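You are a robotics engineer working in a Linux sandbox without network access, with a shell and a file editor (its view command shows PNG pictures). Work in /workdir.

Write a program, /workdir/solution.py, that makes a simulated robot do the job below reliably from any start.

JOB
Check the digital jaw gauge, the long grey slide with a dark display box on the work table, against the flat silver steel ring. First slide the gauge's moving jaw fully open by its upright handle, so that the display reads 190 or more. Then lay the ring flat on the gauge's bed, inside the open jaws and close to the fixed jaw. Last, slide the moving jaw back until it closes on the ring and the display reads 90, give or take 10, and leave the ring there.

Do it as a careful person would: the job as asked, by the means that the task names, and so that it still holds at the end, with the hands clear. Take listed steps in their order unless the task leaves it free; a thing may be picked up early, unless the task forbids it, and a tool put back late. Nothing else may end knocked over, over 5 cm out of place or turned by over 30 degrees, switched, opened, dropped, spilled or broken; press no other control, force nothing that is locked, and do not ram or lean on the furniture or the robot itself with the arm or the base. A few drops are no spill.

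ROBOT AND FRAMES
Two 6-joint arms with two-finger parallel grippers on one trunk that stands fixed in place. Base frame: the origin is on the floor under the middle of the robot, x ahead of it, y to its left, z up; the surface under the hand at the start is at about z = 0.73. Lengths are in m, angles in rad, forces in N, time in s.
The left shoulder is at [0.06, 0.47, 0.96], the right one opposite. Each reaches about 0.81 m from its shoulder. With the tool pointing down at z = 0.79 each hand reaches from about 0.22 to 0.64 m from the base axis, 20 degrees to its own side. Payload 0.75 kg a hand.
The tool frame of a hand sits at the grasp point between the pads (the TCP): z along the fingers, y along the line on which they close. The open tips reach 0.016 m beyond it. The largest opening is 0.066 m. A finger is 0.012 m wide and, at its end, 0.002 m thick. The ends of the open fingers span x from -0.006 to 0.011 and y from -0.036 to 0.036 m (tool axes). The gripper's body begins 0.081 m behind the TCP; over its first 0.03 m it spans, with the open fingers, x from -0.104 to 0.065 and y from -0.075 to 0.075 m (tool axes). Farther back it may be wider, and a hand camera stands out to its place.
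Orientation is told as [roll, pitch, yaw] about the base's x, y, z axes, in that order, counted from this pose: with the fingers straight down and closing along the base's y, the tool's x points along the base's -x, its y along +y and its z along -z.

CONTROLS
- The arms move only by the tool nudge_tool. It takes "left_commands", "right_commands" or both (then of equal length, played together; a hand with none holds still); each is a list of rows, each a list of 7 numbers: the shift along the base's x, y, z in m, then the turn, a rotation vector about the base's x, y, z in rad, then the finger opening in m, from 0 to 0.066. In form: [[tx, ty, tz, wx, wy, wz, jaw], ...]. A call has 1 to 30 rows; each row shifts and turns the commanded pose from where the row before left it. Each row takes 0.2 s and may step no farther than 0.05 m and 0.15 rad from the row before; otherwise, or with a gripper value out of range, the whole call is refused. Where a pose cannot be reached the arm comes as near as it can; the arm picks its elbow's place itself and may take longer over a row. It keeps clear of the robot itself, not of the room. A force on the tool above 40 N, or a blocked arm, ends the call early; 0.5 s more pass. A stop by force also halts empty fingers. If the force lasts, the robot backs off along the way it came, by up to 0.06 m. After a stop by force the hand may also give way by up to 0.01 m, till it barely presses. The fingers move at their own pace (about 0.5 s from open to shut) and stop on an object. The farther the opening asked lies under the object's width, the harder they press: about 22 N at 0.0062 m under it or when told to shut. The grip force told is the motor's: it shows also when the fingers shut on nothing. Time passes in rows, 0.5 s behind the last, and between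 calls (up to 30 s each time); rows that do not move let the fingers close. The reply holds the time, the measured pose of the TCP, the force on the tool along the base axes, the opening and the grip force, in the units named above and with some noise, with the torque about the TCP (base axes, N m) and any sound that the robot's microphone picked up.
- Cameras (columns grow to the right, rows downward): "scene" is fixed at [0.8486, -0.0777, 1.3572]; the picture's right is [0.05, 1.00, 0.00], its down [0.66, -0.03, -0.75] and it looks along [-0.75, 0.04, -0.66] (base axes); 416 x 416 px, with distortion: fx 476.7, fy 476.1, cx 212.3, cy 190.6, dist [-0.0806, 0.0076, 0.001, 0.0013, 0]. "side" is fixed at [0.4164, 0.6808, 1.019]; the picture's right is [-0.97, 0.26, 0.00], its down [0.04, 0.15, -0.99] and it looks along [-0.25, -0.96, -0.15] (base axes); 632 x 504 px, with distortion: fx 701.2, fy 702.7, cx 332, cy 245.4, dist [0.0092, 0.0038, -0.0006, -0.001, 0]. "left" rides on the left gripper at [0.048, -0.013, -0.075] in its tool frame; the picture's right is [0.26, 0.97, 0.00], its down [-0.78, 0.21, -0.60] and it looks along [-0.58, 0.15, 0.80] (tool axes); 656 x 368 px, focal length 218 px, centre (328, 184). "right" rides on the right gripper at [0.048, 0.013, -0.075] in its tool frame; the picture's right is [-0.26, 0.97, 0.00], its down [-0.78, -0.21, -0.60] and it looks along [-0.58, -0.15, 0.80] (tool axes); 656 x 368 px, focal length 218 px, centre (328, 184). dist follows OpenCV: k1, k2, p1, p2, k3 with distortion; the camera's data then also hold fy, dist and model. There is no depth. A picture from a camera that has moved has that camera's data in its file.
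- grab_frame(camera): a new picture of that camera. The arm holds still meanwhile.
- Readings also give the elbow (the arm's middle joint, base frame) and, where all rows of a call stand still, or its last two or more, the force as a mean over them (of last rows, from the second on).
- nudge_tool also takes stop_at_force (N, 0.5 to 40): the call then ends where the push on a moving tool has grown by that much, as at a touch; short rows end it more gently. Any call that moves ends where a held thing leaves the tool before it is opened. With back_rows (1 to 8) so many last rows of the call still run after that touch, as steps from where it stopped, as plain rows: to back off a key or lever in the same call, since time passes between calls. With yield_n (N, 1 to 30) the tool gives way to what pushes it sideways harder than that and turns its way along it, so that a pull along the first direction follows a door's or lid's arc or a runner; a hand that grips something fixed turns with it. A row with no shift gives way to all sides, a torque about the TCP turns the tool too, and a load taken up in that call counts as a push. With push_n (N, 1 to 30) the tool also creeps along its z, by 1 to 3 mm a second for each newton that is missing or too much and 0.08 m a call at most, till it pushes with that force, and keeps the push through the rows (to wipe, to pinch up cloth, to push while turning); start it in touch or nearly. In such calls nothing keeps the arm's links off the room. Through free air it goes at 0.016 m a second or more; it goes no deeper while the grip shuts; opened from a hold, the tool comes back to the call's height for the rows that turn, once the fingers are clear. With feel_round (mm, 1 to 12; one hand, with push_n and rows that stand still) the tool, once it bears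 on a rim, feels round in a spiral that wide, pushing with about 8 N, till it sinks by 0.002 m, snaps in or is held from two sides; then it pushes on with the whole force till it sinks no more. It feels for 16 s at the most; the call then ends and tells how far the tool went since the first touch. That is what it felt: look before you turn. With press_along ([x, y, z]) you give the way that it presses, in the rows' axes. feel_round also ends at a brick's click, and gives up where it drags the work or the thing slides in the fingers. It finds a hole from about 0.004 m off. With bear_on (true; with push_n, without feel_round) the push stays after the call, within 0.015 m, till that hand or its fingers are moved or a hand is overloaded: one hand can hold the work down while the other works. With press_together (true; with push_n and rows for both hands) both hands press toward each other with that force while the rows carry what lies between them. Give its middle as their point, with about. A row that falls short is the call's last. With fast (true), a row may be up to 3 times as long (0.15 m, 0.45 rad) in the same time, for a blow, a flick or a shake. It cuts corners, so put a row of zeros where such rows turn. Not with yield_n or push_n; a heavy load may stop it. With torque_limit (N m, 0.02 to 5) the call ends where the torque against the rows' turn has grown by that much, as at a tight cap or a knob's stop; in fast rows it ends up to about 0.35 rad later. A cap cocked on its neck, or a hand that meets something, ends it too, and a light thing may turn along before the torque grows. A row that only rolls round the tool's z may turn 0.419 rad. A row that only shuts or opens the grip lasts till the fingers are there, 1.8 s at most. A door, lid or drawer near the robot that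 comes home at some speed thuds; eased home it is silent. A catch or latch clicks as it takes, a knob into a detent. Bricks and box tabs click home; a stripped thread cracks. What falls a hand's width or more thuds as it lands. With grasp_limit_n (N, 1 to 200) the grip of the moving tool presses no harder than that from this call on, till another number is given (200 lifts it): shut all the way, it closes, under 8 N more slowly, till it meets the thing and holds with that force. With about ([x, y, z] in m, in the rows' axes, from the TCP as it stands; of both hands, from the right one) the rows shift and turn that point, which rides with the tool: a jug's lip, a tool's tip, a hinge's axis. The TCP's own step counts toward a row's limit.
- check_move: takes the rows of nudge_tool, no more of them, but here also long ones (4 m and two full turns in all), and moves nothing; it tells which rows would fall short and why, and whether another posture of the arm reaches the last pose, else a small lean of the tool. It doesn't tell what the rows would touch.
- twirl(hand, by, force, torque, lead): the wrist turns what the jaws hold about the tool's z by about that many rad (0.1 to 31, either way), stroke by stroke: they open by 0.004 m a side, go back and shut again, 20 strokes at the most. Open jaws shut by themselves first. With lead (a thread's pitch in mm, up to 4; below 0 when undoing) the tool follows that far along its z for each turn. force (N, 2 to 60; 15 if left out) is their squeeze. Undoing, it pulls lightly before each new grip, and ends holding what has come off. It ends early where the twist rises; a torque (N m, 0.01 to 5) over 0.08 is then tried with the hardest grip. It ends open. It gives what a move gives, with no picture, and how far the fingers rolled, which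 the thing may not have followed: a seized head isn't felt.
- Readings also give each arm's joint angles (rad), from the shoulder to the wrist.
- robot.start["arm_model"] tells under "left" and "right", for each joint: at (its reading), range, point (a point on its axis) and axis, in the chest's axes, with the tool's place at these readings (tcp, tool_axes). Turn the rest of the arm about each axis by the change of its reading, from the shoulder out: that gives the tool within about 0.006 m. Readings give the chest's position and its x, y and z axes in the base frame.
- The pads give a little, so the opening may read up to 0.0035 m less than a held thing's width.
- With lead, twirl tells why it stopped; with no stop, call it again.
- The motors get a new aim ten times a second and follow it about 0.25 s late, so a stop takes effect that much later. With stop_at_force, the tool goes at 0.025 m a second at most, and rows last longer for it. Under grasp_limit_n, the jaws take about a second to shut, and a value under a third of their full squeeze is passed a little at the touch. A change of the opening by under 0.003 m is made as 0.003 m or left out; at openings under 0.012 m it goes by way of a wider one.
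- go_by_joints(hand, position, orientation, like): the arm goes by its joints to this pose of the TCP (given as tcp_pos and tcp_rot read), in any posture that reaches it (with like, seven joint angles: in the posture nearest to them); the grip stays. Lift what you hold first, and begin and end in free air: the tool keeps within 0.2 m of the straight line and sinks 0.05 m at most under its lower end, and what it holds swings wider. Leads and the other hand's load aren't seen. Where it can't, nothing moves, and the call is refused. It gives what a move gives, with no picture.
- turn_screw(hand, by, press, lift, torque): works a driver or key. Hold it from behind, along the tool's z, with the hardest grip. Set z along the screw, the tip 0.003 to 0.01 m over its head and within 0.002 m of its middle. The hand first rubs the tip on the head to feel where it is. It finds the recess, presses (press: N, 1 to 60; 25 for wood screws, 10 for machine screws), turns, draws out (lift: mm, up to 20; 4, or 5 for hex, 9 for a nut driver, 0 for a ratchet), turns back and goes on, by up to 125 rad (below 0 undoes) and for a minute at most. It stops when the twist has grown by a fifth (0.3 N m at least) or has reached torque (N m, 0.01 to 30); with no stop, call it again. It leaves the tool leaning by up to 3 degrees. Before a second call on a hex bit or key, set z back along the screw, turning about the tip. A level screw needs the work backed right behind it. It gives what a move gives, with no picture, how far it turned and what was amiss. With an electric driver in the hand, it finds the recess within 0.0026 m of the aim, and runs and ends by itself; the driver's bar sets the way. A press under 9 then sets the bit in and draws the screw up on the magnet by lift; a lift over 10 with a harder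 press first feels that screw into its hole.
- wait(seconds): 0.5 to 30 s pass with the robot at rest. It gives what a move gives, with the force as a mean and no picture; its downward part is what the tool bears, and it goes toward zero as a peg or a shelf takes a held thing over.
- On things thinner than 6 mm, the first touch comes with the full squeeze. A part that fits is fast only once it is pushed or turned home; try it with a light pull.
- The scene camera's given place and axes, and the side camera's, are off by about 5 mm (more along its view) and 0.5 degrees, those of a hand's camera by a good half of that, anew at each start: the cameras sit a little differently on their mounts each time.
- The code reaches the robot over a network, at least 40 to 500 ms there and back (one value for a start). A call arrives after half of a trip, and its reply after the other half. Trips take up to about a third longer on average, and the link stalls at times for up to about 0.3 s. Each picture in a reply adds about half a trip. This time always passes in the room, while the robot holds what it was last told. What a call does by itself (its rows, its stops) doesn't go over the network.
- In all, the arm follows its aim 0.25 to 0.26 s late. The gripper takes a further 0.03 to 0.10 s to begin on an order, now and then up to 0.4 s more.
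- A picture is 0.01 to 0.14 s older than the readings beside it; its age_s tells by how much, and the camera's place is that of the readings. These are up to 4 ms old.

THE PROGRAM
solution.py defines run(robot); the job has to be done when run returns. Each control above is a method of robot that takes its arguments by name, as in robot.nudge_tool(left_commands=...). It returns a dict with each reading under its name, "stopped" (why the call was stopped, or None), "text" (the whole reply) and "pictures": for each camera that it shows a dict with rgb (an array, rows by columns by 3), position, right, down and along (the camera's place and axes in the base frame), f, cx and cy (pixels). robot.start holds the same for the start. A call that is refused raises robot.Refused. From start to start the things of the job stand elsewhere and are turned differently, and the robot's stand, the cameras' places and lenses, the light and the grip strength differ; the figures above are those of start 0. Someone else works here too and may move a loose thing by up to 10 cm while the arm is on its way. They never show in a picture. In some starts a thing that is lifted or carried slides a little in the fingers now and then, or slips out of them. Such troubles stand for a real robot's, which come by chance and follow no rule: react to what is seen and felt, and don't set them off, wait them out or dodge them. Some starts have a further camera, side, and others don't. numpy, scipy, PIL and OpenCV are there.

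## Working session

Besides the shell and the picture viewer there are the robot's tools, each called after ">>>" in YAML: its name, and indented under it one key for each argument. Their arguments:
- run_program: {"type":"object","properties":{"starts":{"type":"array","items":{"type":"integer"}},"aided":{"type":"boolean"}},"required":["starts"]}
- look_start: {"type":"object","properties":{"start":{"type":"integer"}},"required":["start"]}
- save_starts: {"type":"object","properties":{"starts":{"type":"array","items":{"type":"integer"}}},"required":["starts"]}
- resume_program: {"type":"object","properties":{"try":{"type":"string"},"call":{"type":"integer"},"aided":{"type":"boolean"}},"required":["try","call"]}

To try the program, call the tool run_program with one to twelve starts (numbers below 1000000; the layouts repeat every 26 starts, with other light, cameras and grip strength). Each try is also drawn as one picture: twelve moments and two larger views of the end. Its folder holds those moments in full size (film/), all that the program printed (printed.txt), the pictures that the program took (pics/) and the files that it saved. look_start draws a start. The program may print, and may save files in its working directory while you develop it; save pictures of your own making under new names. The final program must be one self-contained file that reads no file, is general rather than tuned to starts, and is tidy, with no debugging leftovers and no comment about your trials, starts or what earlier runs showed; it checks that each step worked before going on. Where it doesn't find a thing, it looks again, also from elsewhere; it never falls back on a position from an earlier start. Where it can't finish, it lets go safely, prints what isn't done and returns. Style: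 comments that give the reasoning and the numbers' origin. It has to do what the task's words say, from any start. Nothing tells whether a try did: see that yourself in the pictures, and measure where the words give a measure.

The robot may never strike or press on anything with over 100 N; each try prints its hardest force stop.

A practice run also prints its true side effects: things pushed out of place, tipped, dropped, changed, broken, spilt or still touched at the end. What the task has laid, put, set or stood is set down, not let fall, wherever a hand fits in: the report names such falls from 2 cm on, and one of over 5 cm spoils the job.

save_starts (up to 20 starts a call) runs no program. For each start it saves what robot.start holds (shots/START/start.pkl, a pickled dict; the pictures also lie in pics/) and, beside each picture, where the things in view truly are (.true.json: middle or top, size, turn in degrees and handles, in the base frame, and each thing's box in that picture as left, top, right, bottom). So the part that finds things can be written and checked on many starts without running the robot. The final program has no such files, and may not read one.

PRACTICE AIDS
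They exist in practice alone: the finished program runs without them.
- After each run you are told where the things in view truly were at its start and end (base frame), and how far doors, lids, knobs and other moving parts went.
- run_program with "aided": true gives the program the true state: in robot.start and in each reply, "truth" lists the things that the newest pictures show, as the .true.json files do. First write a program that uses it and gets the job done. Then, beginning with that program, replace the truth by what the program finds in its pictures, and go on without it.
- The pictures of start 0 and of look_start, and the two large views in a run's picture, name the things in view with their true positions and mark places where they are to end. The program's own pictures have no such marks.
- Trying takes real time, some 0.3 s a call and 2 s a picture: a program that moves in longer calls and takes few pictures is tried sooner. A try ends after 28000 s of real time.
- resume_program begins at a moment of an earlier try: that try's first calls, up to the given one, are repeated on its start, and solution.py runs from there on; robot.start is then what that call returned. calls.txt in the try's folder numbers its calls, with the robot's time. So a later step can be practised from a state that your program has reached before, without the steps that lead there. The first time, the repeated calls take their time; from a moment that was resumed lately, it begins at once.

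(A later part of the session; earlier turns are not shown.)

>>> run_program:
  starts: [0]
  aided: true

```text
start 0: the program ran to its end; ended at 291 s after 151 calls; force stops 1, the hardest at 40 N; side effects: none; picture: runs/006_start0/film.png
truly, at the start (base frame, m): sliding gauge jaw middle [0.449, -0.098, 0.782], slid to 0.19 (shut 0.0, open 0.2); ring gauge middle [0.234, 0.041, 0.739], turned -1.0 degrees; jaw gauge bed top [0.441, -0.067, 0.752], turned 103.0 degrees; aluminium blank middle [0.294, -0.268, 0.801], turned 90.0 degrees; nylon blank middle [0.317, -0.363, 0.801], turned 90.0 degrees; blank tray middle [0.364, -0.352, 0.745], turned 103.0 degrees; aluminium blank middle [0.339, -0.459, 0.801], turned 90.0 degrees; steel v-block middle [0.607, -0.336, 0.758], turned 107.0 degrees; digital kitchen scale middle [0.325, 0.296, 0.739], turned 103.0 degrees; brass slug middle [0.616, -0.067, 0.75], turned 90.0 degrees; stepped pin middle [0.529, 0.303, 0.792], turned 90.0 degrees; aluminium blank middle [0.611, 0.086, 0.793], turned 90.0 degrees; digital kitchen scale tare button middle [0.396, 0.369, 0.749], slid to -0.0 (shut 0.0, open 0.002); steel slug middle [0.702, -0.17, 0.755], turned 90.0 degrees; stepped pin middle [0.62, 0.222, 0.792], turned 90.0 degrees; chip brush middle [0.128, 0.394, 0.738], turned -177.0 degrees
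truly, at the end (base frame, m): sliding gauge jaw middle [0.405, 0.087, 0.782], slid to -0.0 (shut 0.0, open 0.2); ring gauge middle [0.234, 0.041, 0.739], turned -1.0 degrees; jaw gauge bed top [0.441, -0.067, 0.752], turned 103.0 degrees; aluminium blank middle [0.294, -0.268, 0.801], turned 90.0 degrees; digital kitchen scale middle [0.325, 0.296, 0.739], turned 103.0 degrees; aluminium blank middle [0.611, 0.086, 0.793], turned 90.0 degrees; chip brush middle [0.128, 0.394, 0.738], turned -177.0 degrees; nylon blank middle [0.317, -0.363, 0.801], turned 90.0 degrees; brass slug middle [0.616, -0.067, 0.75], turned 90.0 degrees; blank tray middle [0.364, -0.352, 0.745], turned 103.0 degrees; stepped pin middle [0.529, 0.303, 0.792], turned 90.0 degrees; marker pen middle [0.553, 0.596, 0.739], turned 163.0 degrees; stepped pin middle [0.62, 0.222, 0.792], turned 90.0 degrees
truly, parts that move: sliding gauge jaw slides from 0 (shut) to 200 (open) mm: 190 at the start, -0 to 191.5 on the way, -0 at the end; digital kitchen scale tare button slides from 0 (shut) to 2 (open) mm: -0 at the start, -0 to -0 on the way, -0 at the end
ean 10 yaw 100 -> 90 cost 4.5 = 1.4 + 2.7 near 1.0 1.7
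 273.8 carry left -1 lean 25 yaw -140 -> -50 cost 7.4 = 1.0 + 4.2 near 0.8 2.2
 273.8 carry right -1 lean 10 yaw 170 -> 20 cost 4.1 = 1.6 + 1.8 near 1.4 1.3
 282.8     #145 right [0.2778, -0.1138, 0.9618] F [-8.2, -11.6, -3.6] w 0.0449 0.1
 285.7     #146 right [0.2625, 0.0007, 0.9236] F [-7.8, -18.2, -2.2] w 0.0449 0.0
 285.7    follow right 40 way [ 1  1 -1  1  1 -1] short [ -8.5 -15.    8.9  10.8 -14.2 -16.9] fric [ 1.5 25.2  6.8  3.4  4.1  3.9] droop [  7.  -22.7  25.4  -8.3 -30.7   9.6] err [ 2.7  0.4  5.2 25.5  0.8  5.1] True
 285.7     #147 grab_frame {'camera': 'right'}
 285.7   register q 0.11 n 16 move [ 3.4 -2.  -0.7] [-13.9   2.3 -14.6] doubt [ 6.4  7.7  8.4 33.5 33.2 40.1  3. ] gap 200.7  TRUE ring [206.8 177.4  -4. ] tilt 0 gap 200.0
 285.7   ring q 0.52 [204.3 174.7  -5.6] tilt [17.9  9.9] moved [ 4.4 -2.6 -1.6] in tool [  8.3 -38.  179.1] [-181.4   18.  -983.2]  TRUE ring [206.8 177.4  -4. ] tilt 0 gap 200.0
 288.3     #148 right [0.2508, -0.0015, 0.8352] F [1.9, 1.8, 5.6] w 0.0449 0.0
 288.3    follow right 7 way [ 1  1  1  1 -1 -1] short [  5.   15.1 -21.5   0.7   3.2   4.5] fric [ 1.5 25.2  6.8  8.8  4.1  8. ] droop [ -1.5 -37.7  34.3  -2.9 -44.8  -3.2] err [-0.8  4.7 -2.   2.5 -0.7  0.7] True
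 289.3     #149 right [0.249, 0.0012, 0.8309] F [-7.6, -17.5, 2.7] w 0.0449 0.0
 289.3    follow right 1 way [ 1  1 -1  1  1  1] short [  1.    2.8 -14.2  -3.5   8.4  -5.4] fric [ 1.5 25.2  5.5  8.8  3.5  8. ] droop [  3.5 -22.6  15.6  -2.2 -42.2   1.3] err [ 1.   2.   2.3  2.4 -3.7  8.7] True
 290.4     #150 right [0.2522, 0.0044, 0.8346] F [-8.5, -19.3, 0.1] w 0.0449 0.1
 290.4    follow right 1 way [ 1  1 -1 -1  1 -1] short [-4.5 -3.  12.4 20.  -5.9 -3. ] fric [ 1.5 25.2 12.6  8.8  7.7  5.3] droop [  4.5 -19.7   8.5  -5.7 -38.   -1.4] err [-2.2 -1.2 -1.4  4.9 18.2 -9.6] True
 290.4     #151 grab_frame {'camera': 'right'}
 290.4   register q 0.15 n 18 move [ 3.7 -1.7 -2.1] [-13.1   6.7  -6.8] doubt [ 4.8  7.6  6.3 36.7 26.  31.1  3. ] gap 200.7  TRUE ring [206.8 177.4  -4. ] tilt 0 gap 200.0
 290.4   ring q 0.47 [203.7 176.3  -5.4] tilt [11.3 16.8] moved [-1.4 -1.   0.3] in tool [ -1.9 -32.5  91.2] [-165.8   -3.7 -986.2]  TRUE ring [206.8 177.4  -4. ] tilt 0 gap 200.0
 290.4   ring q 0.48 [203.6 176.3  -5.2] tilt [ 7.4 18.8] moved [-1.4 -1.1  0.5] in tool [ -1.9 -32.5  91. ] [-169.9   -5.1 -985.5]  TRUE ring [206.8 177.4  -4. ] tilt 0 gap 200.0
Setback: the ring is not where it was
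Not done.
```

```bash
cd /workdir; head -150 runs/006_start0/printed.txt | cut -c1-230
```

```text
   3.4     #1 left [0.2998, 0.4673, 1.0612] F [11.7, -1.7, 4.4] w 0.066 0.1
   3.4    follow left 12 way [-1 -1  1  1  1 -1] short [  6.2   8.9  30.4 -21.1 -27.5   8.3] fric [ 3. 22. 11.  5.  7.  4.] droop [  0.  -4. -18.   0.   8.   0.] err [  0.1   2.7 -11.3  21.   12.    2.1] True
   6.2     #2 right [0.3002, -0.4674, 1.0621] F [12.2, 1.3, 4.2] w 0.066 0.1
   6.2    follow right 10 way [-1 -1  1  1  1 -1] short [  0.9   8.9  33.5 -14.  -30.4  -1. ] fric [ 3. 22. 11.  5.  7.  4.] droop [  0.  -4. -18.   0.   8.   0.] err [  0.1  -2.6 -12.2 -14.   12.    1.9] True
   6.2     #3 grab_frame {'camera': 'scene'}
   6.2   register q 0.68 n 687 move [ 0.1 -0.  -0. ] [ 0.   2.4 -0.1] doubt [1.  0.3 1.4 4.4 6.3 3.3 3. ] gap None  TRUE ring [206.8 177.4  -4. ] tilt 0 gap 10.0
   6.2 survey ring q 0.79 [208.  178.4  -4.1] [0.2335 0.0381 0.7479] tilt [25.3  0.3] gap 10.0  TRUE ring [206.8 177.4  -4. ] tilt 0 gap 10.0
   6.2   register q 0.69 n 811 move [-0.1 -0.  -0. ] [-0.3  0.5 -0.2] doubt [0.7 0.3 1.  3.2 4.1 2.5 0.4] gap 10.1  TRUE ring [206.8 177.4  -4. ] tilt 0 gap 10.0
   6.2 stroke right yaw 20 lean 15 to 0.137 [1.3 0.6 0.5 0.7 1.3 7.3 inf] [inf 3.  2.6 2.1 2.  2.3 3. ]
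  13.8     #4 right [0.4307, -0.107, 0.9196] F [-11.0, -12.3, 0.8] w 0.066 0.0
  13.8    follow right 14 way [ 1  1 -1 -1 -1  1] short [  5.9 -23.    1.   12.   19.3  10.4] fric [ 3. 22. 11.  5.  7.  4.] droop [  0.9   4.9   2.  -14.  -12.   -1. ] err [ -5.7   0.9  10.4  11.9   6.8 -10.3] True
  14.8     #5 right [0.4243, -0.1044, 0.9214] F [5.0, 3.4, -7.7] w 0.066 0.1
  14.8    follow right 1 way [ 1 -1 -1  1  1  1] short [ -4.  -18.1   1.5   2.7   4.4  -4.4] fric [ 5.9 12.  10.5  2.5  3.5  8. ] droop [ 3.8 -5.1  2.5 -4.5  3.8  5.4] err [ 0.7 -1.7  8.6  9.7 -6.9 -1.2] True
  15.8     #6 right [0.4239, -0.1102, 0.9272] F [11.0, 12.2, -3.4] w 0.066 0.1
  15.8    follow right 1 way [-1 -1  1  1  1 -1] short [  4.7   4.4 -15.3  -2.5   2.3   8.3] fric [ 5.9 21.1 10.5  3.9  5.7  8. ] droop [ -0.2 -14.2   4.   -3.1   6.    1. ] err [ 1.1  4.1  2.8  6.7 -6.9 -2.9] True
  15.8     #7 grab_frame {'camera': 'right'}
  15.8   register q 0.73 n 407 move [ 1.1  3.9 -2.6] [-71.8 -45.1 130.2] doubt [0.7 1.  1.2 5.3 5.3 3.5 0.5] gap 10.2  TRUE ring [206.8 177.4  -4. ] tilt 0 gap 10.0
  15.8   offsets [-24.9 -21.6  24.7  63.8 -16.3  91.1] tcp in gauge [ 17.4  28.8 177.8]
  17.9     #8 right [0.4386, -0.0972, 0.8694] F [-11.2, -13.1, 0.3] w 0.066 0.0
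  17.9    follow right 5 way [ 1  1 -1 -1 -1 -1] short [  0.3   8.2 -15.8  -1.6  11.    5.2] fric [ 3.6 21.1  5.5  3.9  5.7  3.8] droop [ 2.2 -9.9 -6.3 -5.6  8.3  5.2] err [ 1.6  1.3  0.3 -2.5  0.7 -6.2] True
  17.9     #9 grab_frame {'camera': 'right'}
  17.9   register q 0.65 n 377 move [ 1.1 -0.6  1. ] [ 0.9  1.  -0.2] doubt [0.4 0.6 0.8 3.8 4.8 3.1 0.4] gap 10.3  TRUE ring [206.8 177.4  -4. ] tilt 0 gap 10.0
  17.9   offsets [-21.8 -21.1  27.6  60.9 -19.3  95.7] tcp in gauge [ 26.4  11.6 119.2]
  17.9 stage 0.045 miss [-2.8 -0.8 -1.1] 6.5
  20.7     #10 right [0.4523, -0.0935, 0.8267] F [-11.7, -11.1, 3.9] w 0.066 0.0
  20.7    follow right 8 way [-1  1 -1 -1 -1  1] short [ 1.5  0.7 -1.1  3.8 -1.3 -3.6] fric [ 3.7 25.2 13.4  4.6  3.5  3.8] droop [  2.3  -5.7 -14.2  -6.4  17.2  10.4] err [-0.7  1.3 -0.1  2.6  1.2  3.4] True
  20.7     #11 grab_frame {'camera': 'right'}
  20.7   register q 0.63 n 289 move [-0.2  0.5  1.7] [-1.4  5.6 -2.4] doubt [0.3 0.3 0.4 3.6 4.6 2.9 0.3] gap 10.1  TRUE ring [206.8 177.4  -4. ] tilt 0 gap 10.0
  20.7   offsets [-22.  -21.4  35.9  56.  -32.1  97.4] tcp in gauge [25.9 -3.  75.1]
  20.7 stage 0.0 miss [ 0.6 -1.8 -1.7] 7.7
  22.6     #12 right [0.4528, -0.0932, 0.8268] F [-8.8, -8.5, 3.6] w 0.0254 22.0
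  22.6     #13 grab_frame {'camera': 'right'}
  22.6   register q 0.63 n 281 move [-0.2  0.3  0.3] [-1.   0.4 -0.6] doubt [0.3 0.4 0.5 4.1 4.8 3.  0.4] gap 8.3  TRUE ring [206.8 177.4  -4. ] tilt 0 gap 8.5
  22.6   offsets [-22.9 -21.9  38.1  56.6 -34.9  95.9] tcp in gauge [25.9 -3.6 75. ]
  25.0     #14 right [0.4418, -0.0449, 0.8268] F [-10.3, -17.9, 2.2] w 0.0254 22.0
  25.0    follow right 6 way [ 1  1 -1 -1  1  1] short [ 5.5 -0.8  1.4  1.3 -4.4  4.8] fric [ 3.  25.2 13.4  4.6  3.5  2. ] droop [  3.1  -5.1 -15.3  -2.6  15.9   8.6] err [-2.3  2.7  0.1  5.2 -0.8  1.3] False
  25.0     #15 grab_frame {'camera': 'right'}
  25.0   register q 0.64 n 317 move [ 1.  -0.6 -0.4] [-0.1 -9.9  2.4] doubt [0.3 0.5 0.3 2.9 3.4 2.1 0.5] gap 58.7  TRUE ring [206.8 177.4  -4. ] tilt 0 gap 58.4
  25.0   offsets [-23.4 -19.5  30.3  66.7 -23.8  92. ] tcp in gauge [76.6 -4.3 75.3]
  25.0 leg ask 53.0 moved 50.4 gap 58.7 trail 3.0  TRUE ring [206.8 177.4  -4. ] tilt 0 gap 58.4
  27.3     #16 right [0.4308, 0.0027, 0.827] F [-11.6, -22.5, 2.4] w 0.0254 21.8
  27.3    follow right 6 way [ 1  1 -1 -1  1  1] short [  2.6   6.5 -13.7   9.4   8.1  -2.1] fric [ 3.  25.2 13.4  4.6  3.5  2. ] droop [  3.1  -5.1 -15.3  -2.6  15.9   8.6] err [-1.8  2.8 -0.1  3.6  7.3  0.2] False
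  27.3     #17 grab_frame {'camera': 'right'}
  27.3   register q 0.60 n 310 move [ 1.9 -0.7 -0.7] [ 3.2 10.4  6.1] doubt [0.2 0.8 0.2 3.9 2.5 2.8 0.8] gap 109.5  TRUE ring [206.8 177.4  -4. ] tilt 0 gap 107.6
  27.3   offsets [-15.8 -24.2  38.8  51.4 -27.9 111.5] tcp in gauge [127.3  -3.1  75.6]
  27.3 leg ask 52.6 moved 50.8 gap 109.5 trail 2.6  TRUE ring [206.8 177.4  -4. ] tilt 0 gap 107.6
  29.2     #18 right [0.4246, 0.029, 0.8269] F [-13.9, -26.5, 3.2] w 0.0254 21.8
  29.2    follow right 4 way [ 1  1 -1 -1  1  1] short [  5.7  12.6 -24.3   4.   11.9   2.5] fric [ 3.  25.2 13.4  4.6  3.5  2. ] droop [  3.1  -5.1 -15.3  -2.6  15.9   8.6] err [-2.3  4.  -0.3  2.7  2.9 -0.2] False
  29.2     #19 grab_frame {'camera': 'right'}
  29.2   register q 0.62 n 287 move [0.8 0.9 0.5] [-1.6  3.5  0.3] doubt [0.2 1.  0.3 4.5 2.9 3.4 1. ] gap 136.7  TRUE ring [206.8 177.4  -4. ] tilt 0 gap 134.4
  29.2   offsets [-14.8 -32.9  58.5  47.7 -41.4 116.4] tcp in gauge [154.   -3.2  75.2]
  29.2 leg ask 32.0 moved 27.2 gap 136.7 trail 1.8  TRUE ring [206.8 177.4  -4. ] tilt 0 gap 134.4
  30.8     #20 right [0.4196, 0.0318, 0.8243] F [-14.8, -23.9, 1.0] w 0.0505 0.0
  33.0     #21 right [0.4068, 0.0261, 0.8577] F [13.7, 19.3, -4.9] w 0.0505 0.0
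  33.0    follow right 7 way [ 1 -1  1  1  1  1] short [  0.3  -0.8 -14.5  -5.2  -2.   -5.9] fric [ 3.  25.2 13.4  4.6  3.5  2. ] droop [  3.1  -5.1 -15.3  -2.6  15.9   8.6] err [  2.6   3.    5.6  10.5 -13.3   7.3] False
  34.4     #22 right [0.3858, 0.0215, 0.9336] F [0.5, -0.5, -7.0] w 0.0505 0.1
  34.4    follow right 3 way [ 1 -1 -1  1  1 -1] short [-3.2  8.3 -6.  -1.6 -0.9 -7.1] fric [ 3.  25.2 13.4  4.6  3.5  2. ] droop [  3.1  -5.1 -15.3  -2.6  15.9   8.6] err [ 2.4 -0.2 -2.8 -4.  -0.9  3.9] True
  38.6     #23 right [0.31, -0.4742, 1.0756] F [2.1, 1.9, -7.8] w 0.066 0.1
  38.6    follow right 17 way [-1 -1 -1  1  1 -1] short [  3.9   3.1  51.1 -12.8 -34.3   1.2] fric [ 3.  25.2 16.4  4.6  3.5  5.6] droop [ -0.1   3.2 -18.3  -4.2  14.9   5. ] err [ -2.7  -1.6 -16.  -13.1  19.7   3.8] True
  38.6     #24 grab_frame {'camera': 'scene'}
  38.6   register q 0.67 n 687 move [ 0.  -0.1 -0. ] [ 1.1  2.6 -1.3] doubt [1.  0.3 1.4 4.4 6.4 3.3 3. ] gap None  TRUE ring [206.8 177.4  -4. ] tilt 0 gap 134.5
  38.6 survey ring q 0.80 [207.9 178.5  -4.2] [0.2334 0.038  0.7478] tilt [23.2  0.8] gap 134.0  TRUE ring [206.8 177.4  -4. ] tilt 0 gap 134.5
  38.6   register q 0.68 n 809 move [-0.1  0.  -0.1] [0.2 0.6 0.1] doubt [0.7 0.3 1.  3.2 4.1 2.5 0.5] gap 135.3  TRUE ring [206.8 177.4  -4. ] tilt 0 gap 134.5
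  38.6 stroke left yaw 0 lean 15 to 0.200 [0.7 0.6 0.5 0.5 0.5 0.5 0.5] [inf 1.2 1.1 1.1 1.  1.  0.7]
  44.8     #25 left [0.3963, 0.025, 0.9197] F [-12.3, 21.6, -3.2] w 0.066 0.1
  44.8    follow left 16 way [ 1  1 -1 -1  1  1] short [ -5.   -7.1 -24.9  22.7  27.4  -2.9] fric [ 3. 22. 11.  5.  7.  4.] droop [  6.2   4.9   2.  -20.  -12.    8.3] err [ -0.8  -0.9  10.3 -15.3  15.3  11.7] True
  45.8     #26 left [0.3963, 0.0248, 0.9272] F [6.8, -10.9, -2.0] w 0.066 0.0
  45.8    follow left 1 way [-1 -1 -1  1  1 -1] short [ 0.3 -5.  -0.7  4.6  0.9  0.7] fric [ 1.5 18.5 21.   2.5  7.   2.5] droop [ 2.7  1.4 -8.  -2.5  8.   6.9] err [-0.8 -0.7  2.8 -6.8  1.2  1.2] True
  45.8     #27 grab_frame {'camera': 'left'}
  45.8   register q 0.73 n 380 move [-5.   1.5  0.6] [-31.4 -11.6  29.5] doubt [0.8 1.8 0.6 7.  4.6 3.5 0.9] gap 134.2  TRUE ring [206.8 177.4  -4. ] tilt 0 gap 134.5
  45.8   offsets [ -5.   40.6 -72.1   0.3  54.6 -48.6] tcp in gauge [155.4  18.3 175.9]
  47.9     #28 left [0.4028, 0.03, 0.8639] F [2.2, -5.0, 6.5] w 0.066 0.0
  47.9    follow left 5 way [-1  1  1 -1 -1  1] short [ -0.5  -4.2 -24.5   5.9   9.3  -1. ] fric [ 1.5 21.  21.   4.8  7.   2.2] droop [ 3.  -1.1 -8.7 -0.2  8.9  7.2] err [  2.5  -4.8   9.7 -18.8  -6.7   3.3] True
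  48.9     #29 left [0.4051, 0.0255, 0.8753] F [8.2, -12.4, -4.0] w 0.066 0.1
  48.9    follow left 1 way [-1 -1 -1  1  1 -1] short [ 0.3  2.8  1.  -1.4 -4.1 -2.7] fric [ 1.5 18.9 11.   2.5  3.5  2. ] droop [  2.5  -3.2 -18.7   3.4  14.7   6.4] err [ 0.2 -0.3 -1.7  1.2 -1.  -4.2] True
  48.9     #30 grab_frame {'camera': 'left'}
  48.9   register q 0.65 n 329 move [ 2.4 -0.  -0.9] [-2.1  5.3 -4.4] doubt [0.5 1.3 0.4 5.7 3.7 3.3 0.9] gap 133.9  TRUE ring [206.8 177.4  -4. ] tilt 0 gap 134.5
  48.9   offsets [  1.   34.3 -62.7  -7.4  53.1 -35.6] tcp in gauge [154.5  11.7 123.2]
  48.9 stage 0.045 miss [-3.3  0.5  3. ] 10.5
  50.2     #31 left [0.4051, 0.0247, 0.8732] F [-11.3, 15.6, 0.9] w 0.066 0.0
  50.2    follow left 1 way [-1  1 -1  1  1 -1] short [-4.2  5.2 -7.5  0.2  0.2 -4.8] fric [ 1.5 17.5 10.5  2.5  3.5  3.3] droop [  2.8  -1.8 -18.2   1.9  10.7   5. ] err [ 2.7  0.1 -0.5 -0.6 -1.2 -0.3] True
  51.2     #32 left [0.4087, 0.0249, 0.8725] F [-13.3, 19.3, -1.1] w 0.066 0.1
  51.2    follow left 1 way [-1  1 -1  1  1 -1] short [ 1.5 -1.8  2.6 -0.6 -0.3  1.8] fric [ 1.5 20.  10.5  2.5  3.5  3.3] droop [ -1.4   0.7 -25.7   2.1  10.9   0.2] err [-0.9 -0.1  0.2  0.3 -0.1 -0. ] True
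  51.2     #33 grab_frame {'camera': 'left'}
  51.2   register q 0.67 n 319 move [ 0.1  0.3 -0. ] [-1.2  0.6 -0.8] doubt [0.4 1.1 0.3 5.  3.6 2.9 0.8] gap 133.6  TRUE ring [206.8 177.4  -4. ] tilt 0 gap 134.5
  51.2   offsets [  1.9  35.7 -65.4  -8.7  55.4 -34.1] tcp in gauge [152.5   8.1 120.3]
  51.2 stage 0.045 miss [ 0.5 -0.4  0.1] 1.8
  54.0     #34 left [0.4177, 0.0257, 0.8284] F [1.2, -2.6, 4.8] w 0.066 0.1
  54.0    follow left 8 way [-1  1  1 -1 -1  1] short [ -2.6   5.4 -16.1   4.8  10.9  -6.7] fric [ 1.5 20.  10.5  2.5  3.5  3.3] droop [  0.1  -1.  -23.1   1.5  10.6   2. ] err [ 1.8 -0.9  1.5 -0.3  2.7  0.2] True
  55.0     #35 left [0.4181, 0.0259, 0.8273] F [-10.1, 14.0, 2.0] w 0.066 0.0
  55.0    follow left 1 way [-1  1 -1  1  1 -1] short [-0.3 -3.3 -1.5 -2.2 -4.2  1.7] fric [ 1.5 20.   5.5  2.5  3.5  2. ] droop [ -2.5   4.3 -34.2   6.3  21.5  -3.4] err [ 1.4 -1.1  2.6 -6.8 -6.5  0.4] True
  56.0     #36 left [0.4205, 0.024, 0.8296] F [-1.9, 2.4, -8.4] w 0.066 0.0
  56.0    follow left 1 way [-1 -1 -1 -1 -1  1] short [ 1.6 -2.5  3.7 -2.8  2.7  0.5] fric [ 1.5 20.   6.3  2.5  3.5  2. ] droop [ -2.8   1.  -35.    4.1  17.4  -1.7] err [-1.   0.8  0.3  4.6 -0.1 -1.5] True
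  56.0     #37 grab_frame {'camera': 'left'}
  56.0   register q 0.64 n 211 move [ 0.1  0.5 -0.3] [-2.3 -0.1  0. ] doubt [0.3 1.2 0.3 5.9 4.1 5.5 1.2] gap 133.0  TRUE ring [206.8 177.4  -4. ] tilt 0 gap 134.5
  56.0   offsets [  3.   38.3 -71.5  -9.5  61.1 -34. ] tcp in gauge [149.1  -3.3  76.9]
  56.0 stage 0.0 miss [ 0.6 -0.5  0.1] 4.0
  57.7     #38 left [0.4214, 0.0234, 0.8301] F [12.4, -18.5, -0.8] w 0.0271 22.4
  57.7     #39 grab_frame {'camera': 'left'}
  57.7   register q 0.64 n 252 move [ 0.3 -0.4 -0.1] [1.4 0.9 0.9] doubt [0.3 1.1 0.3 5.1 3.7 4.6 1.1] gap 131.8  TRUE ring [206.8 177.4  -4. ] tilt 0 gap 133.4
  57.7   offsets [  3.   34.9 -65.3  -9.8  56.5 -33.8] tcp in gauge [148.4  -4.   77.6]
  60.1     #40 left [0.4092, 0.0764, 0.8291] F [13.6, -18.9, -0.3] w 0.0261 21.7
  60.1    follow left 6 way [-1 -1  1 -1 -1  1] short [ 2.  -4.9  6.3  0.6 -0.4  2.4] fric [ 1.5 21.3  6.3  3.9  3.5  2.3] droop [ -1.2  -0.2 -31.3   2.7  20.1  -1.4] err [-1.7  0.4  0.6 -0.2  1.2  0.5] False
  60.1     #41 grab_frame {'camera': 'left'}
  60.1   register q 0.67 n 230 move [ 1.1 -1.8 -0.3] [-0.  -7.5  0.2] doubt [0.3 1.  0.7 4.9 5.6 3.8 1. ] gap 186.3  TRUE ring [206.8 177.4  -4. ] tilt 0 gap 188.1
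  60.1   offsets [  0.2  29.9 -58.8  -1.6  58.1 -41.2] tcp in gauge [202.7  -4.9  77.5]
  60.1 leg ask 53.0 moved 54.5 gap 186.3 trail 3.0  TRUE ring [206.8 177.4  -4. ] tilt 0 gap 188.1
  61.8     #42 left [0.4066, 0.0882, 0.8292] F [16.6, -22.9, -3.6] w 0.0261 22.2
  61.8    follow left 3 way [-1 -1  1 -1 -1 -1] short [-2.1 -9.1 15.6 -2.8  3.3  2.5] fric [ 1.5 21.3  6.3  3.9  3.5  2.3] droop [ -1.2  -0.2 -31.3   2.7  20.1  -1.4] err [-1.8  4.8 -0.   8.7  3.9  3.8] False
  61.8     #43 grab_frame {'camera': 'left'}
  61.8   register q 0.68 n 235 move [ 0.4 -0.7 -0. ] [ 2.1 -0.6  1. ] doubt [0.3 0.8 0.8 4.3 5.4 3.2 0.8] gap 198.5  TRUE ring [206.8 177.4  -4. ] tilt 0 gap 200.0
  61.8   offsets [ -0.8  26.5 -52.6   0.2  53.5 -43.1] tcp in gauge [215.   -4.9  77.4]
  61.8 leg ask 16.7 moved 12.2 gap 198.5 trail 0.0  TRUE ring [206.8 177.4  -4. ] tilt 0 gap 200.0
  63.6     #44 left [0.4065, 0.0884, 0.8291] F [21.4, -32.6, -7.8] w 0.0257 22.0
  63.6    follow left 2 way [-1 -1  1 -1 -1 -1] short [ -5.1 -14.1  23.5  -3.6   8.6   1.2] fric [ 1.5 21.3  6.3  3.9  3.5  2.3] droop [ -1.2  -0.2 -31.3   2.7  20.1  -1.4] err [-2.4  8.5 -0.  16.2  7.9  6.2] False
  63.6     #45 grab_frame {'camera': 'left'}
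  63.6   register q 0.72 n 249 move [1.  0.1 0.2] [ 1.1  5.1 -1.3] doubt [0.3 0.7 0.7 4.1 4.6 2.9 0.7] gap 198.9  TRUE ring [206.8 177.4  -4. ] tilt 0 gap 200.0
  63.6   offsets [  2.3  23.6 -45.5  -6.8  47.  -33.4] tcp in gauge [215.4  -4.1  76.9]
  63.6 leg ask 9.0 moved 0.4 gap 198.9 trail 4.5  TRUE ring [206.8 177.4  -4. ] tilt 0 gap 200.0
  64.5     #46 left [0.4063, 0.091, 0.8298] F [-3.5, 5.1, 1.1] w 0.0508 0.0 stopped in row 1 (left hand): the force on the tool passed its limit at 40 N (the readings are from after the stop); the commanded pose is now the measure
Setback: stopped in row 1 (left hand): the force on the tool passed its limit at 40 N (the readings are from after the stop); the commanded pose is now the measured one
  66.8     #47 left [0.3976, 0.0878, 0.8714] F [4.2, -2.9, -7.8] w 0.0505 0.1
  66.8    follow left 7 way [ 1 -1  1  1  1 -1] short [ -3.5  -7.7  26.8   0.2 -17.2  -5. ] fric [ 1.5 21.3  6.3  3.9  3.5  2.3] droop [ -1.2  -0.2 -31.3   2.7  20.1  -1.4] err [-2.   4.6 -3.8  2.1  2.8 -4.9] False
  68.2     #48 left [0.3849, 0.0818, 0.9335] F [0.0, 1.0, -8.5] w 0.0505 0.1
  68.2    follow left 3 way [ 1 -1 -1  1  1 -1] short [ -4.7 -15.9  41.5   0.9 -15.7  -9. ] fric [ 1.5 21.3  6.3  3.9  3.5  2.3] droop [ -1.2  -0.2 -31.3   2.7  20.1  -1.4] err [-3.4  7.9 -5.1  9.7  7.  -7. ] True
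  69.2     #49 left [0.3852, 0.0829, 0.9385] F [11.4, -17.3, 1.2] w 0.0505 0.0
  69.2    follow left 1 way [-1 -1  1  1 -1 -1] short [-2.1 -0.4 32.  -0.3 -7.3 -0.3] fric [ 1.5 21.3  5.5  3.9  3.5  2.3] droop [ -5.9 -16.2 -12.1   3.6   4.3 -10.4] err [ -3.7   6.8 -10.1  19.9  14.5   0.2] True
  70.2     #50 left [0.3831, 0.0869, 0.9329] F [11.7, -16.8, 0.6] w 0.0505 0.0
  70.2    follow left 1 way [-1 -1  1  1 -1 -1] short [ 1.2  2.6 10.  -5.2  1.8 10.4] fric [ 2.6 21.3 15.5  3.9  7.1  2.3] droop [ -7.  -16.6  -2.1   3.3   0.7 -10.7] err [-1.6  2.8 -4.5 11.8  5.   7.6] True
  73.8     #51 left [0.298, 0.466, 1.052] F [1.2, -2.4, -9.6] w 0.066 0.0
  73.8    follow left 14 way [-1 -1 -1 -1  1 -1] short [  1.9  13.3  22.7 -18.3 -16.1  -7.8] fric [ 2.6 21.3 15.5  3.9  7.1  2.3] droop [ -5.8 -14.    8.   -1.9   2.6  -0.3] err [ -0.4   3.2 -10.1  18.5  19.9 -10.1] True
  73.8     #52 grab_frame {'camera': 'scene'}
  73.8   register q 0.68 n 687 move [-0.1 -0.2 -0.1] [ 1.1  2.3 -1.6] doubt [1.  0.3 1.4 4.4 6.5 3.3 3. ] gap None  TRUE ring [206.8 177.4  -4. ] tilt 0 gap 200.0
  73.8 survey ring q 0.80 [207.9 178.5  -4.1] [0.2334 0.038  0.7479] tilt [24.5  1.2] gap 200.0  TRUE ring [206.8 177.4  -4. ] tilt 0 gap 200.0
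  73.8   register q 0.68 n 808 move [-0.1  0.  -0.1] [0.3 0.3 0.3] doubt [0.7 0.3 1.  3.2 4.1 2.5 0.6] gap 200.7  TRUE ring [206.8 177.4  -4. ] tilt 0 gap 200.0
  73.8 carry left 1 lean -20 yaw 80 -> 170 cost 12.4 = 3.7 + 7.2 near 2.8 3.5
  73.8 carry right 1 lean 10 yaw 100 -> 90 cost 4.5 = 1.4 + 2.7 near 1.0 1.7
  73.8 carry left -1 lean 25 yaw -140 -> -50 cost 7.4 = 1.0 + 4.2 near 0.8 2.2
  73.8 carry right -1 lean 15 yaw 170 -> 10 cost 4.1 = 1.1 + 1.8 near 0.8 1.4
  82.6     #53 right [0.2959, -0.1153, 0.9593] F [-8.4, -11.2, -3.5] w 0.0449 0.1
  85.4     #54 right [0.2853, -0.0017, 0.9163] F [-12.2, -22.0, -3.2] w 0.0449 0.1
  85.4    follow right 40 way [ 1  1 -1  1  1 -1] short [ -1.3 -64.3  76.   14.9 -56.9 -13.8] fric [ 1.5 25.2 16.4  4.6  3.5  5.6] droop [  2.3   6.3   1.7 -17.   -5.1   6.3] err [-3.5 -1.3 11.6 48.4 -9.8 -0.9] True
  86.4     #55 right [0.2811, -0.0052, 0.9082] F [14.0, 26.0, 0.6] w 0.0449 0.1
  86.4    follow right 1 way [-1 -1  1  1 -1 -1] short [ -0.3 -57.9  33.5   2.8 -37.3   0.5] fric [ 1.5 15.2 16.4  4.6  3.5  5.6] droop [  1.   -3.7  21.7  -2.1 -25.1  -7.6] err [  0.7   2.2  19.7  53.4 -28.8  -8.9] True
  87.4     #56 right [0.2809, -0.0043, 0.9127] F [13.4, 22.0, -1.1] w 0.0449 0.1
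  87.4    follow right 1 way [-1 -1  1  1 -1 -1] short [ -0.1 -38.2  14.5  -0.6 -17.   -0.1] fric [ 1.6 25.2 22.   4.6 13.5  5.6] droop [  0.8 -13.7  36.1   0.7 -35.1  -7.1] err [  0.9   1.3  15.2  34.4 -21.1  -3.6] True
  88.6     #57 right [0.281, -0.004, 0.9193] F [13.4, 25.4, 1.0] w 0.0449 0.0
  88.6    follow right 1 way [-1 -1  1  1 -1 -1] short [  0.6 -10.6 -11.4  -2.5   7.9   1.7] fric [ 1.6 25.2 22.   4.6 13.5  5.6] droop [  0.7 -33.7  50.6   0.  -52.   -7.1] err [ 0.8  1.   8.6 10.7 -9.2  0.9] True
  88.6     #58 grab_frame {'camera': 'right'}
  88.6   register q 0.13 n 18 move [ 2.7 -1.8 -0.9] [-15.3  -0.9 -18.5] doubt [ 6.3  7.7  8.4 32.8 34.7 37.   3. ] gap 200.7  TRUE ring [206.8 177.4  -4. ] tilt 0 gap 200.0
```

```bash
cd /workdir; sed -n 150,215p runs/006_start0/printed.txt | cut -c1-230; grep Setback runs/006_start0/printed.txt; ls runs/006_start0/pics | tr '\n' ' '
```

```text
  88.6   register q 0.13 n 18 move [ 2.7 -1.8 -0.9] [-15.3  -0.9 -18.5] doubt [ 6.3  7.7  8.4 32.8 34.7 37.   3. ] gap 200.7  TRUE ring [206.8 177.4  -4. ] tilt 0 gap 200.0
  88.6   ring q 0.52 [205.  174.7  -6.2] tilt [18.9 11.2] moved [ 4.4 -2.  -2.1] in tool [  6.3 -36.7 181.5] [-275.2    2.4 -961.4]  TRUE ring [206.8 177.4  -4. ] tilt 0 gap 200.0
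  91.2     #59 right [0.2563, -0.0019, 0.8281] F [1.3, 1.9, 5.9] w 0.0449 0.1
  91.2    follow right 7 way [ 1  1  1  1 -1 -1] short [ -2.9   3.8 -15.6   8.8   3.4  -3. ] fric [ 1.6 25.2 22.   4.6 13.5  5.6] droop [  1.3 -44.3  39.2  -2.5 -44.1  -5.4] err [ 1.5  3.5  2.5 12.2  3.6 -2.4] True
  92.2     #60 right [0.2606, 0.0071, 0.8395] F [-10.1, -19.9, 1.0] w 0.0449 0.1
  92.2    follow right 1 way [-1  1 -1  1  1 -1] short [  1.    0.7  31.   -2.4 -16.2   0.9] fric [ 1.5 27.1 22.   4.6 13.5  5.6] droop [ -1.4 -42.4  23.6   6.3 -40.7  -8.5] err [ -2.8  -5.5  -8.9 -15.9   4.2  -2.4] True
  93.2     #61 right [0.2596, 0.0004, 0.8285] F [3.0, 2.5, 5.4] w 0.0449 0.0
  93.2    follow right 1 way [ 1  1  1 -1 -1 -1] short [ 1.2 -1.3 -3.9  7.5  5.8  1.7] fric [ 1.5 27.1 12.   4.6  5.4  5.6] droop [ -0.4 -41.7  33.6   3.9 -48.9  -7.6] err [-1.8  1.2  2.1  2.6  6.8 -2. ] True
  93.2     #62 grab_frame {'camera': 'right'}
  93.2   register q 0.13 n 17 move [ 2.3 -2.1  0.3] [-13.3   9.4 -11.7] doubt [ 4.7  7.8  6.5 36.3 26.4 28.7  3. ] gap 200.7  TRUE ring [206.8 177.4  -4. ] tilt 0 gap 200.0
  93.2   ring q 0.47 [204.2 176.6  -5.8] tilt [14.4 18.8] moved [-1.7 -1.1  0.4] in tool [ -2.4 -34.5  88.7] [-259.7   -6.5 -965.7]  TRUE ring [206.8 177.4  -4. ] tilt 0 gap 200.0
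  93.2   ring q 0.48 [204.2 176.6  -5.6] tilt [11.1 20.6] moved [-1.7 -1.2  0.6] in tool [ -2.4 -34.5  88.5] [-263.1   -7.6 -964.7]  TRUE ring [206.8 177.4  -4. ] tilt 0 gap 200.0
Setback: the ring is not where it was
  96.0     #63 right [0.2728, 0.0033, 0.8776] F [-0.4, -1.3, -8.2] w 0.0449 0.1
  96.0    follow right 7 way [-1 -1 -1 -1  1  1] short [  2.2   4.5  26.7  -3.5 -11.7  -3.4] fric [ 2.1 27.1 10.1  2.5  3.5  5.6] droop [  0.2 -43.   31.7   9.3 -44.9  -5.9] err [ -2.9  -4.5  -9.9 -18.5   6.    4. ] False
  97.2     #64 right [0.291, 0.0072, 0.9399] F [-0.9, -1.1, -8.2] w 0.0449 0.1
  97.2    follow right 2 way [-1 -1 -1 -1  1  1] short [  2.5 -17.8  72.8  -6.3 -31.7 -12.4] fric [ 2.1 27.1 10.1  2.5  3.5  5.6] droop [  0.2 -43.   31.7   9.3 -44.9  -5.9] err [ -4.5  -7.4 -12.  -21.3   6.1   8.4] True
  98.2     #65 right [0.2888, 0.0045, 0.9379] F [15.7, 26.0, 2.7] w 0.0449 0.0
  98.2    follow right 1 way [ 1 -1  1 -1 -1 -1] short [-0.9  5.  26.   0.5 -2.2  5.3] fric [ 2.1 27.1 10.1  2.5  3.5  5.6] droop [  2.7 -60.8  51.7   3.  -64.9 -18.3] err [ -2.3  -4.7 -10.  -25.9  15.1  -6.6] True
  99.2     #66 right [0.2861, -0.0006, 0.9265] F [0.1, 0.1, 5.0] w 0.0449 0.0
  99.2    follow right 1 way [ 1  1  1 -1 -1  1] short [-1.2  2.  -8.1  2.5  6.2  5.7] fric [ 1.7 27.1 20.1  2.5  4.6  2.9] droop [  2.3 -55.8  61.7   3.5 -66.  -15.6] err [ 0.4  0.4  1.4  0.   2.3 -5.7] True
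 105.8     #67 right [0.2995, -0.3552, 1.0289] F [11.4, 5.8, 2.6] w 0.066 0.0
 108.6     #68 right [0.3097, -0.4711, 1.0623] F [-8.9, 0.1, -7.6] w 0.066 0.1
 108.6    follow right 40 way [-1  1 -1 -1  1  1] short [ -4.4  21.6  -8.7 -18.   31.8   8.7] fric [ 1.7 28.1 20.1  2.5  4.6  5.8] droop [  1.1 -54.8  53.6   6.  -59.8 -12.8] err [ -2.4  -4.7  -2.7 -18.7  44.1 -14.3] True
 108.6     #69 grab_frame {'camera': 'scene'}
 108.6   register q 0.68 n 687 move [-0.  -0.2 -0.1] [ 1.   2.2 -1.6] doubt [1.  0.3 1.4 4.4 6.5 3.4 3. ] gap None  TRUE ring [206.8 177.4  -4. ] tilt 0 gap 200.0
 108.6 survey ring q 0.80 [207.9 178.5  -4.1] [0.2334 0.038  0.7479] tilt [24.6  1.2] gap 200.0  TRUE ring [206.8 177.4  -4. ] tilt 0 gap 200.0
 108.6   register q 0.68 n 808 move [-0.   0.  -0.1] [0.3 0.2 0.3] doubt [0.7 0.3 1.  3.2 4.1 2.5 0.6] gap 200.7  TRUE ring [206.8 177.4  -4. ] tilt 0 gap 200.0
 108.6 carry left 1 lean -20 yaw 80 -> 170 cost 12.4 = 3.7 + 7.2 near 2.8 3.5
 108.6 carry right 1 lean 10 yaw 100 -> 90 cost 4.5 = 1.4 + 2.7 near 1.0 1.7
 108.6 carry left -1 lean 25 yaw -140 -> -50 cost 7.4 = 1.0 + 4.2 near 0.8 2.2
 108.6 carry right -1 lean 15 yaw 170 -> 10 cost 4.1 = 1.1 + 1.8 near 0.8 1.4
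 117.8     #70 right [0.2932, -0.1167, 0.962] F [-8.2, -11.9, -3.5] w 0.0449 0.1
 120.4     #71 right [0.2828, -0.0003, 0.9248] F [-13.0, -22.0, -2.8] w 0.0449 0.1
 120.4    follow right 39 way [ 1  1 -1  1  1 -1] short [ -5.6 -22.5  31.3  11.9 -15.4  -8.5] fric [ 3.9 28.1 22.   2.5 14.   5.8] droop [ -1.1 -34.8  46.8 -12.  -49.2  -4.1] err [-0.9 -2.7  3.1 13.3  6.9 -1.5] True
 120.4     #72 grab_frame {'camera': 'right'}
 120.4   register q 0.13 n 18 move [ 2.5 -1.6 -0.7] [-14.1  -1.  -21.1] doubt [ 6.4  7.7  8.4 32.7 33.9 37.1  3. ] gap 200.7  TRUE ring [206.8 177.4  -4. ] tilt 0 gap 200.0
 120.4   ring q 0.54 [205.3 174.7  -6. ] tilt [18.9 10.3] moved [ 4.3 -1.6 -1.9] in tool [  3.4 -33.6 186.7] [-259.3    4.2 -965.8]  TRUE ring [206.8 177.4  -4. ] tilt 0 gap 200.0
 123.1     #73 right [0.2586, -0.0062, 0.8258] F [2.1, 2.3, 6.1] w 0.0449 0.1
 123.1    follow right 7 way [ 1  1  1  1 -1 -1] short [  5.1  15.4 -45.8   8.8  26.   -0.6] fric [ 1.5 28.1 22.   8.4 14.   8. ] droop [ -4.3 -54.8  66.8  -6.  -64.7 -10.4] err [-0.9  8.1  4.9  9.4  6.7  7.6] True
 124.1     #74 right [0.258, -0.0007, 0.8266] F [-9.3, -18.9, 1.0] w 0.0449 0.0
 124.1    follow right 1 way [ 1  1 -1  1  1 -1] short [ 2.7 -6.2 -3.9  0.4 -1.4  8.7] fric [ 1.5 28.1 12.   8.4  4.   8. ] droop [  0.7 -39.4  56.8   2.8 -54.7 -11. ] err [-0.3  2.6  4.1  8.1 -5.2 -6.2] True
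 125.1     #75 right [0.2577, 0.0044, 0.8345] F [4.4, 6.6, -6.6] w 0.0449 0.0
 125.1    follow right 1 way [ 1 -1 -1  1 -1  1] short [-1.6 10.  -4.4 -2.7 11.7 -7.8] fric [ 1.5 28.1 13.9  8.4  3.5  8. ] droop [  3.4 -45.6  54.9   3.2 -55.6  -2.3] err [  0.   -2.5  -3.8 -13.9   6.4   9.4] True
 126.1     #76 right [0.2589, 0.0008, 0.831] F [-5.8, -12.2, 1.5] w 0.0449 0.1
 126.1    follow right 1 way [-1  1 -1 -1  1 -1] short [-1.9  1.7 -0.5 13.1 -1.2 -0.4] fric [ 1.5 23.  13.9  8.4  3.5  4.1] droop [  1.8 -40.6  50.5   0.4 -43.9  -6.2] err [-1.2  1.1 -0.3  5.5 10.9 -6.4] True
 126.1     #77 grab_frame {'camera': 'right'}
 126.1   register q 0.14 n 17 move [ 2.2 -2.   0. ] [-13.3   6.1 -12.2] doubt [ 4.7  7.7  6.5 36.2 25.7 28.7  3. ] gap 200.7  TRUE ring [206.8 177.4  -4. ] tilt 0 gap 200.0
 126.1   ring q 0.52 [204.1 176.4  -5.8] tilt [13.  18.3] moved [-1.4 -1.6  0.2] in tool [ -1.1 -34.4  90.9] [-258.4   -3.4 -966. ]  TRUE ring [206.8 177.4  -4. ] tilt 0 gap 200.0
 126.1 stage 0.09 miss [ 2.7  0.  -0. ] 7.3
 128.1     #78 right [0.2383, -0.005, 0.78] F [2.2, 2.3, 4.7] w 0.0449 0.1
 128.1    follow right 4 way [ 1  1  1  1 -1 -1] short [ -1.1  12.1 -35.3   3.2   6.   -1.6] fric [ 2.4 23.9 13.9  2.5  3.5  4.3] droop [  0.8 -39.7  50.    7.6 -45.1  -6.4] err [ 3.7  7.8  2.6 17.5 -4.4  0.1] True
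 129.2     #79 right [0.2381, -0.002, 0.7786] F [-10.1, -17.6, 3.4] w 0.0449 0.0
 129.2    follow right 1 way [-1  1 -1  1  1 -1] short [ -0.6  -0.7 -16.6  -5.8  -2.1   3.1] fric [ 1.9 23.9  5.5  4.1  3.5  4.3] droop [  0.3 -27.6  38.4   9.2 -39.   -8. ] err [  3.9   4.8   4.   14.3 -13.3  -1.2] True
 130.2     #80 right [0.2435, 0.0023, 0.7821] F [-6.9, -16.3, 3.5] w 0.0449 0.0
 130.2    follow right 1 way [-1  1 -1 -1 -1  1] short [-0.2 -2.9  4.8  9.7 -3.6 -8.5] fric [ 2.2 23.9 13.8  4.1  3.5  4.3] droop [ -0.  -28.2  30.1   3.4 -41.1  -5. ] err [-1.5  0.5  0.5  7.   6.9  2.8] True
 130.2     #81 grab_frame {'camera': 'right'}
 130.2   register q 0.00 n 0 move [0. 0. 0.] [0. 0. 0.] doubt [ 9.  9.  9. 50. 50. 50.  3.] gap 200.7  TRUE ring [206.8 177.4  -4. ] tilt 0 gap 200.0
 130.2   ring q 0.28 [203.6 176.5  -5.1] tilt [17.6 11. ] moved [ 0.  -0.5  0.7] in tool [ -0.5 -34.7  39.1] [-249.    11.2 -968.4]  TRUE ring [206.8 177.4  -4. ] tilt 0 gap 200.0
 130.2   ring q 0.27 [203.6 176.5  -5.1] tilt [17.8  9.8] moved [ 0.  -0.5  0.7] in tool [ -0.5 -34.7  39.1] [-248.6   12.2 -968.5]  TRUE ring [206.8 177.4  -4. ] tilt 0 gap 200.0
Setback: the ring is not where it was
 132.9     #82 right [0.2548, 0.0032, 0.8244] F [-0.9, 0.9, -8.5] w 0.0449 0.2
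 132.9    follow right 7 way [-1 -1 -1 -1  1  1] short [  0.   -2.   15.   -0.9 -12.2   1.8] fric [ 2.2 23.9 13.8  2.5  5.3  2. ] droop [ -0.2 -31.1  35.   11.5 -42.9 -11.2] err [-0.6 -1.8 -3.2 -2.2 -1.1 -3.7] False
 134.5     #83 right [0.2867, 0.0044, 0.9302] F [-1.4, -0.2, -8.2] w 0.0449 0.1
 134.5    follow right 4 way [-1 -1 -1 -1  1  1] short [  3.1 -26.1  54.3  -7.5 -23.    2. ] fric [ 2.2 23.9 13.8  2.5  5.3  2. ] droop [ -0.2 -31.1  35.   11.5 -42.9 -11.2] err [-3.3 -5.3 -2.2 -9.3 -3.9 -2.9] True
 141.3     #84 right [0.3, -0.3521, 1.029] F [11.5, 5.8, 3.2] w 0.066 0.0
Setback: stopped in row 1 (left hand): the force on the tool passed its limit at 40 N (the readings are from after the stop); the commanded pose is now the measured one
Setback: the ring is not where it was
Setback: the ring is not where it was
Setback: the ring is not where it was
Setback: the ring is not where it was
Setback: the ring is not where it was
Setback: the ring is not where it was
Setback: the ring is not where it was
000_left.json 000_left.png 000_right.json 000_right.png 000_scene.json 000_scene.png 000_side.json 000_side.png 004_scene.json 004_scene.png 009_right.json 009_right.png 011_right.json 011_right.png 014_right.json 014_right.png 016_right.json 016_right.png 018_right.json 018_right.png 021_right.json 021_right.png 023_right.json 023_right.png 030_scene.json 030_scene.png 034_left.json 034_left.png 037_left.json 037_left.png 041_left.json 041_left.png 046_left.json 046_left.png 048_left.json 048_left.png 050_left.json 050_left.png 053_left.json 053_left.png 055_left.json 055_left.png 064_scene.json 064_scene.png 072_right.json 072_right.png 076_right.json 076_right.png 085_scene.json 085_scene.png 089_right.json 089_right.png 095_right.json 095_right.png 099_right.json 099_right.png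 106_scene.json 106_scene.png 110_right.json 110_right.png 116_right.json 116_right.png 118_right.json 118_right.png 120_right.json 120_right.png 126_scene.json 126_scene.png 130_right.json 130_right.png 133_right.json 133_right.png 141_scene.json 141_scene.png 147_right.json 147_right.png 150_right.json 150_right.png 152_right.json 152_right.png 158_scene.json 158_scene.png 161_right.json 161_right.png 165_right.json 165_right.png 173_scene.json 173_scene.png 176_right.json 176_right.png 181_right.json 181_right.png 
```

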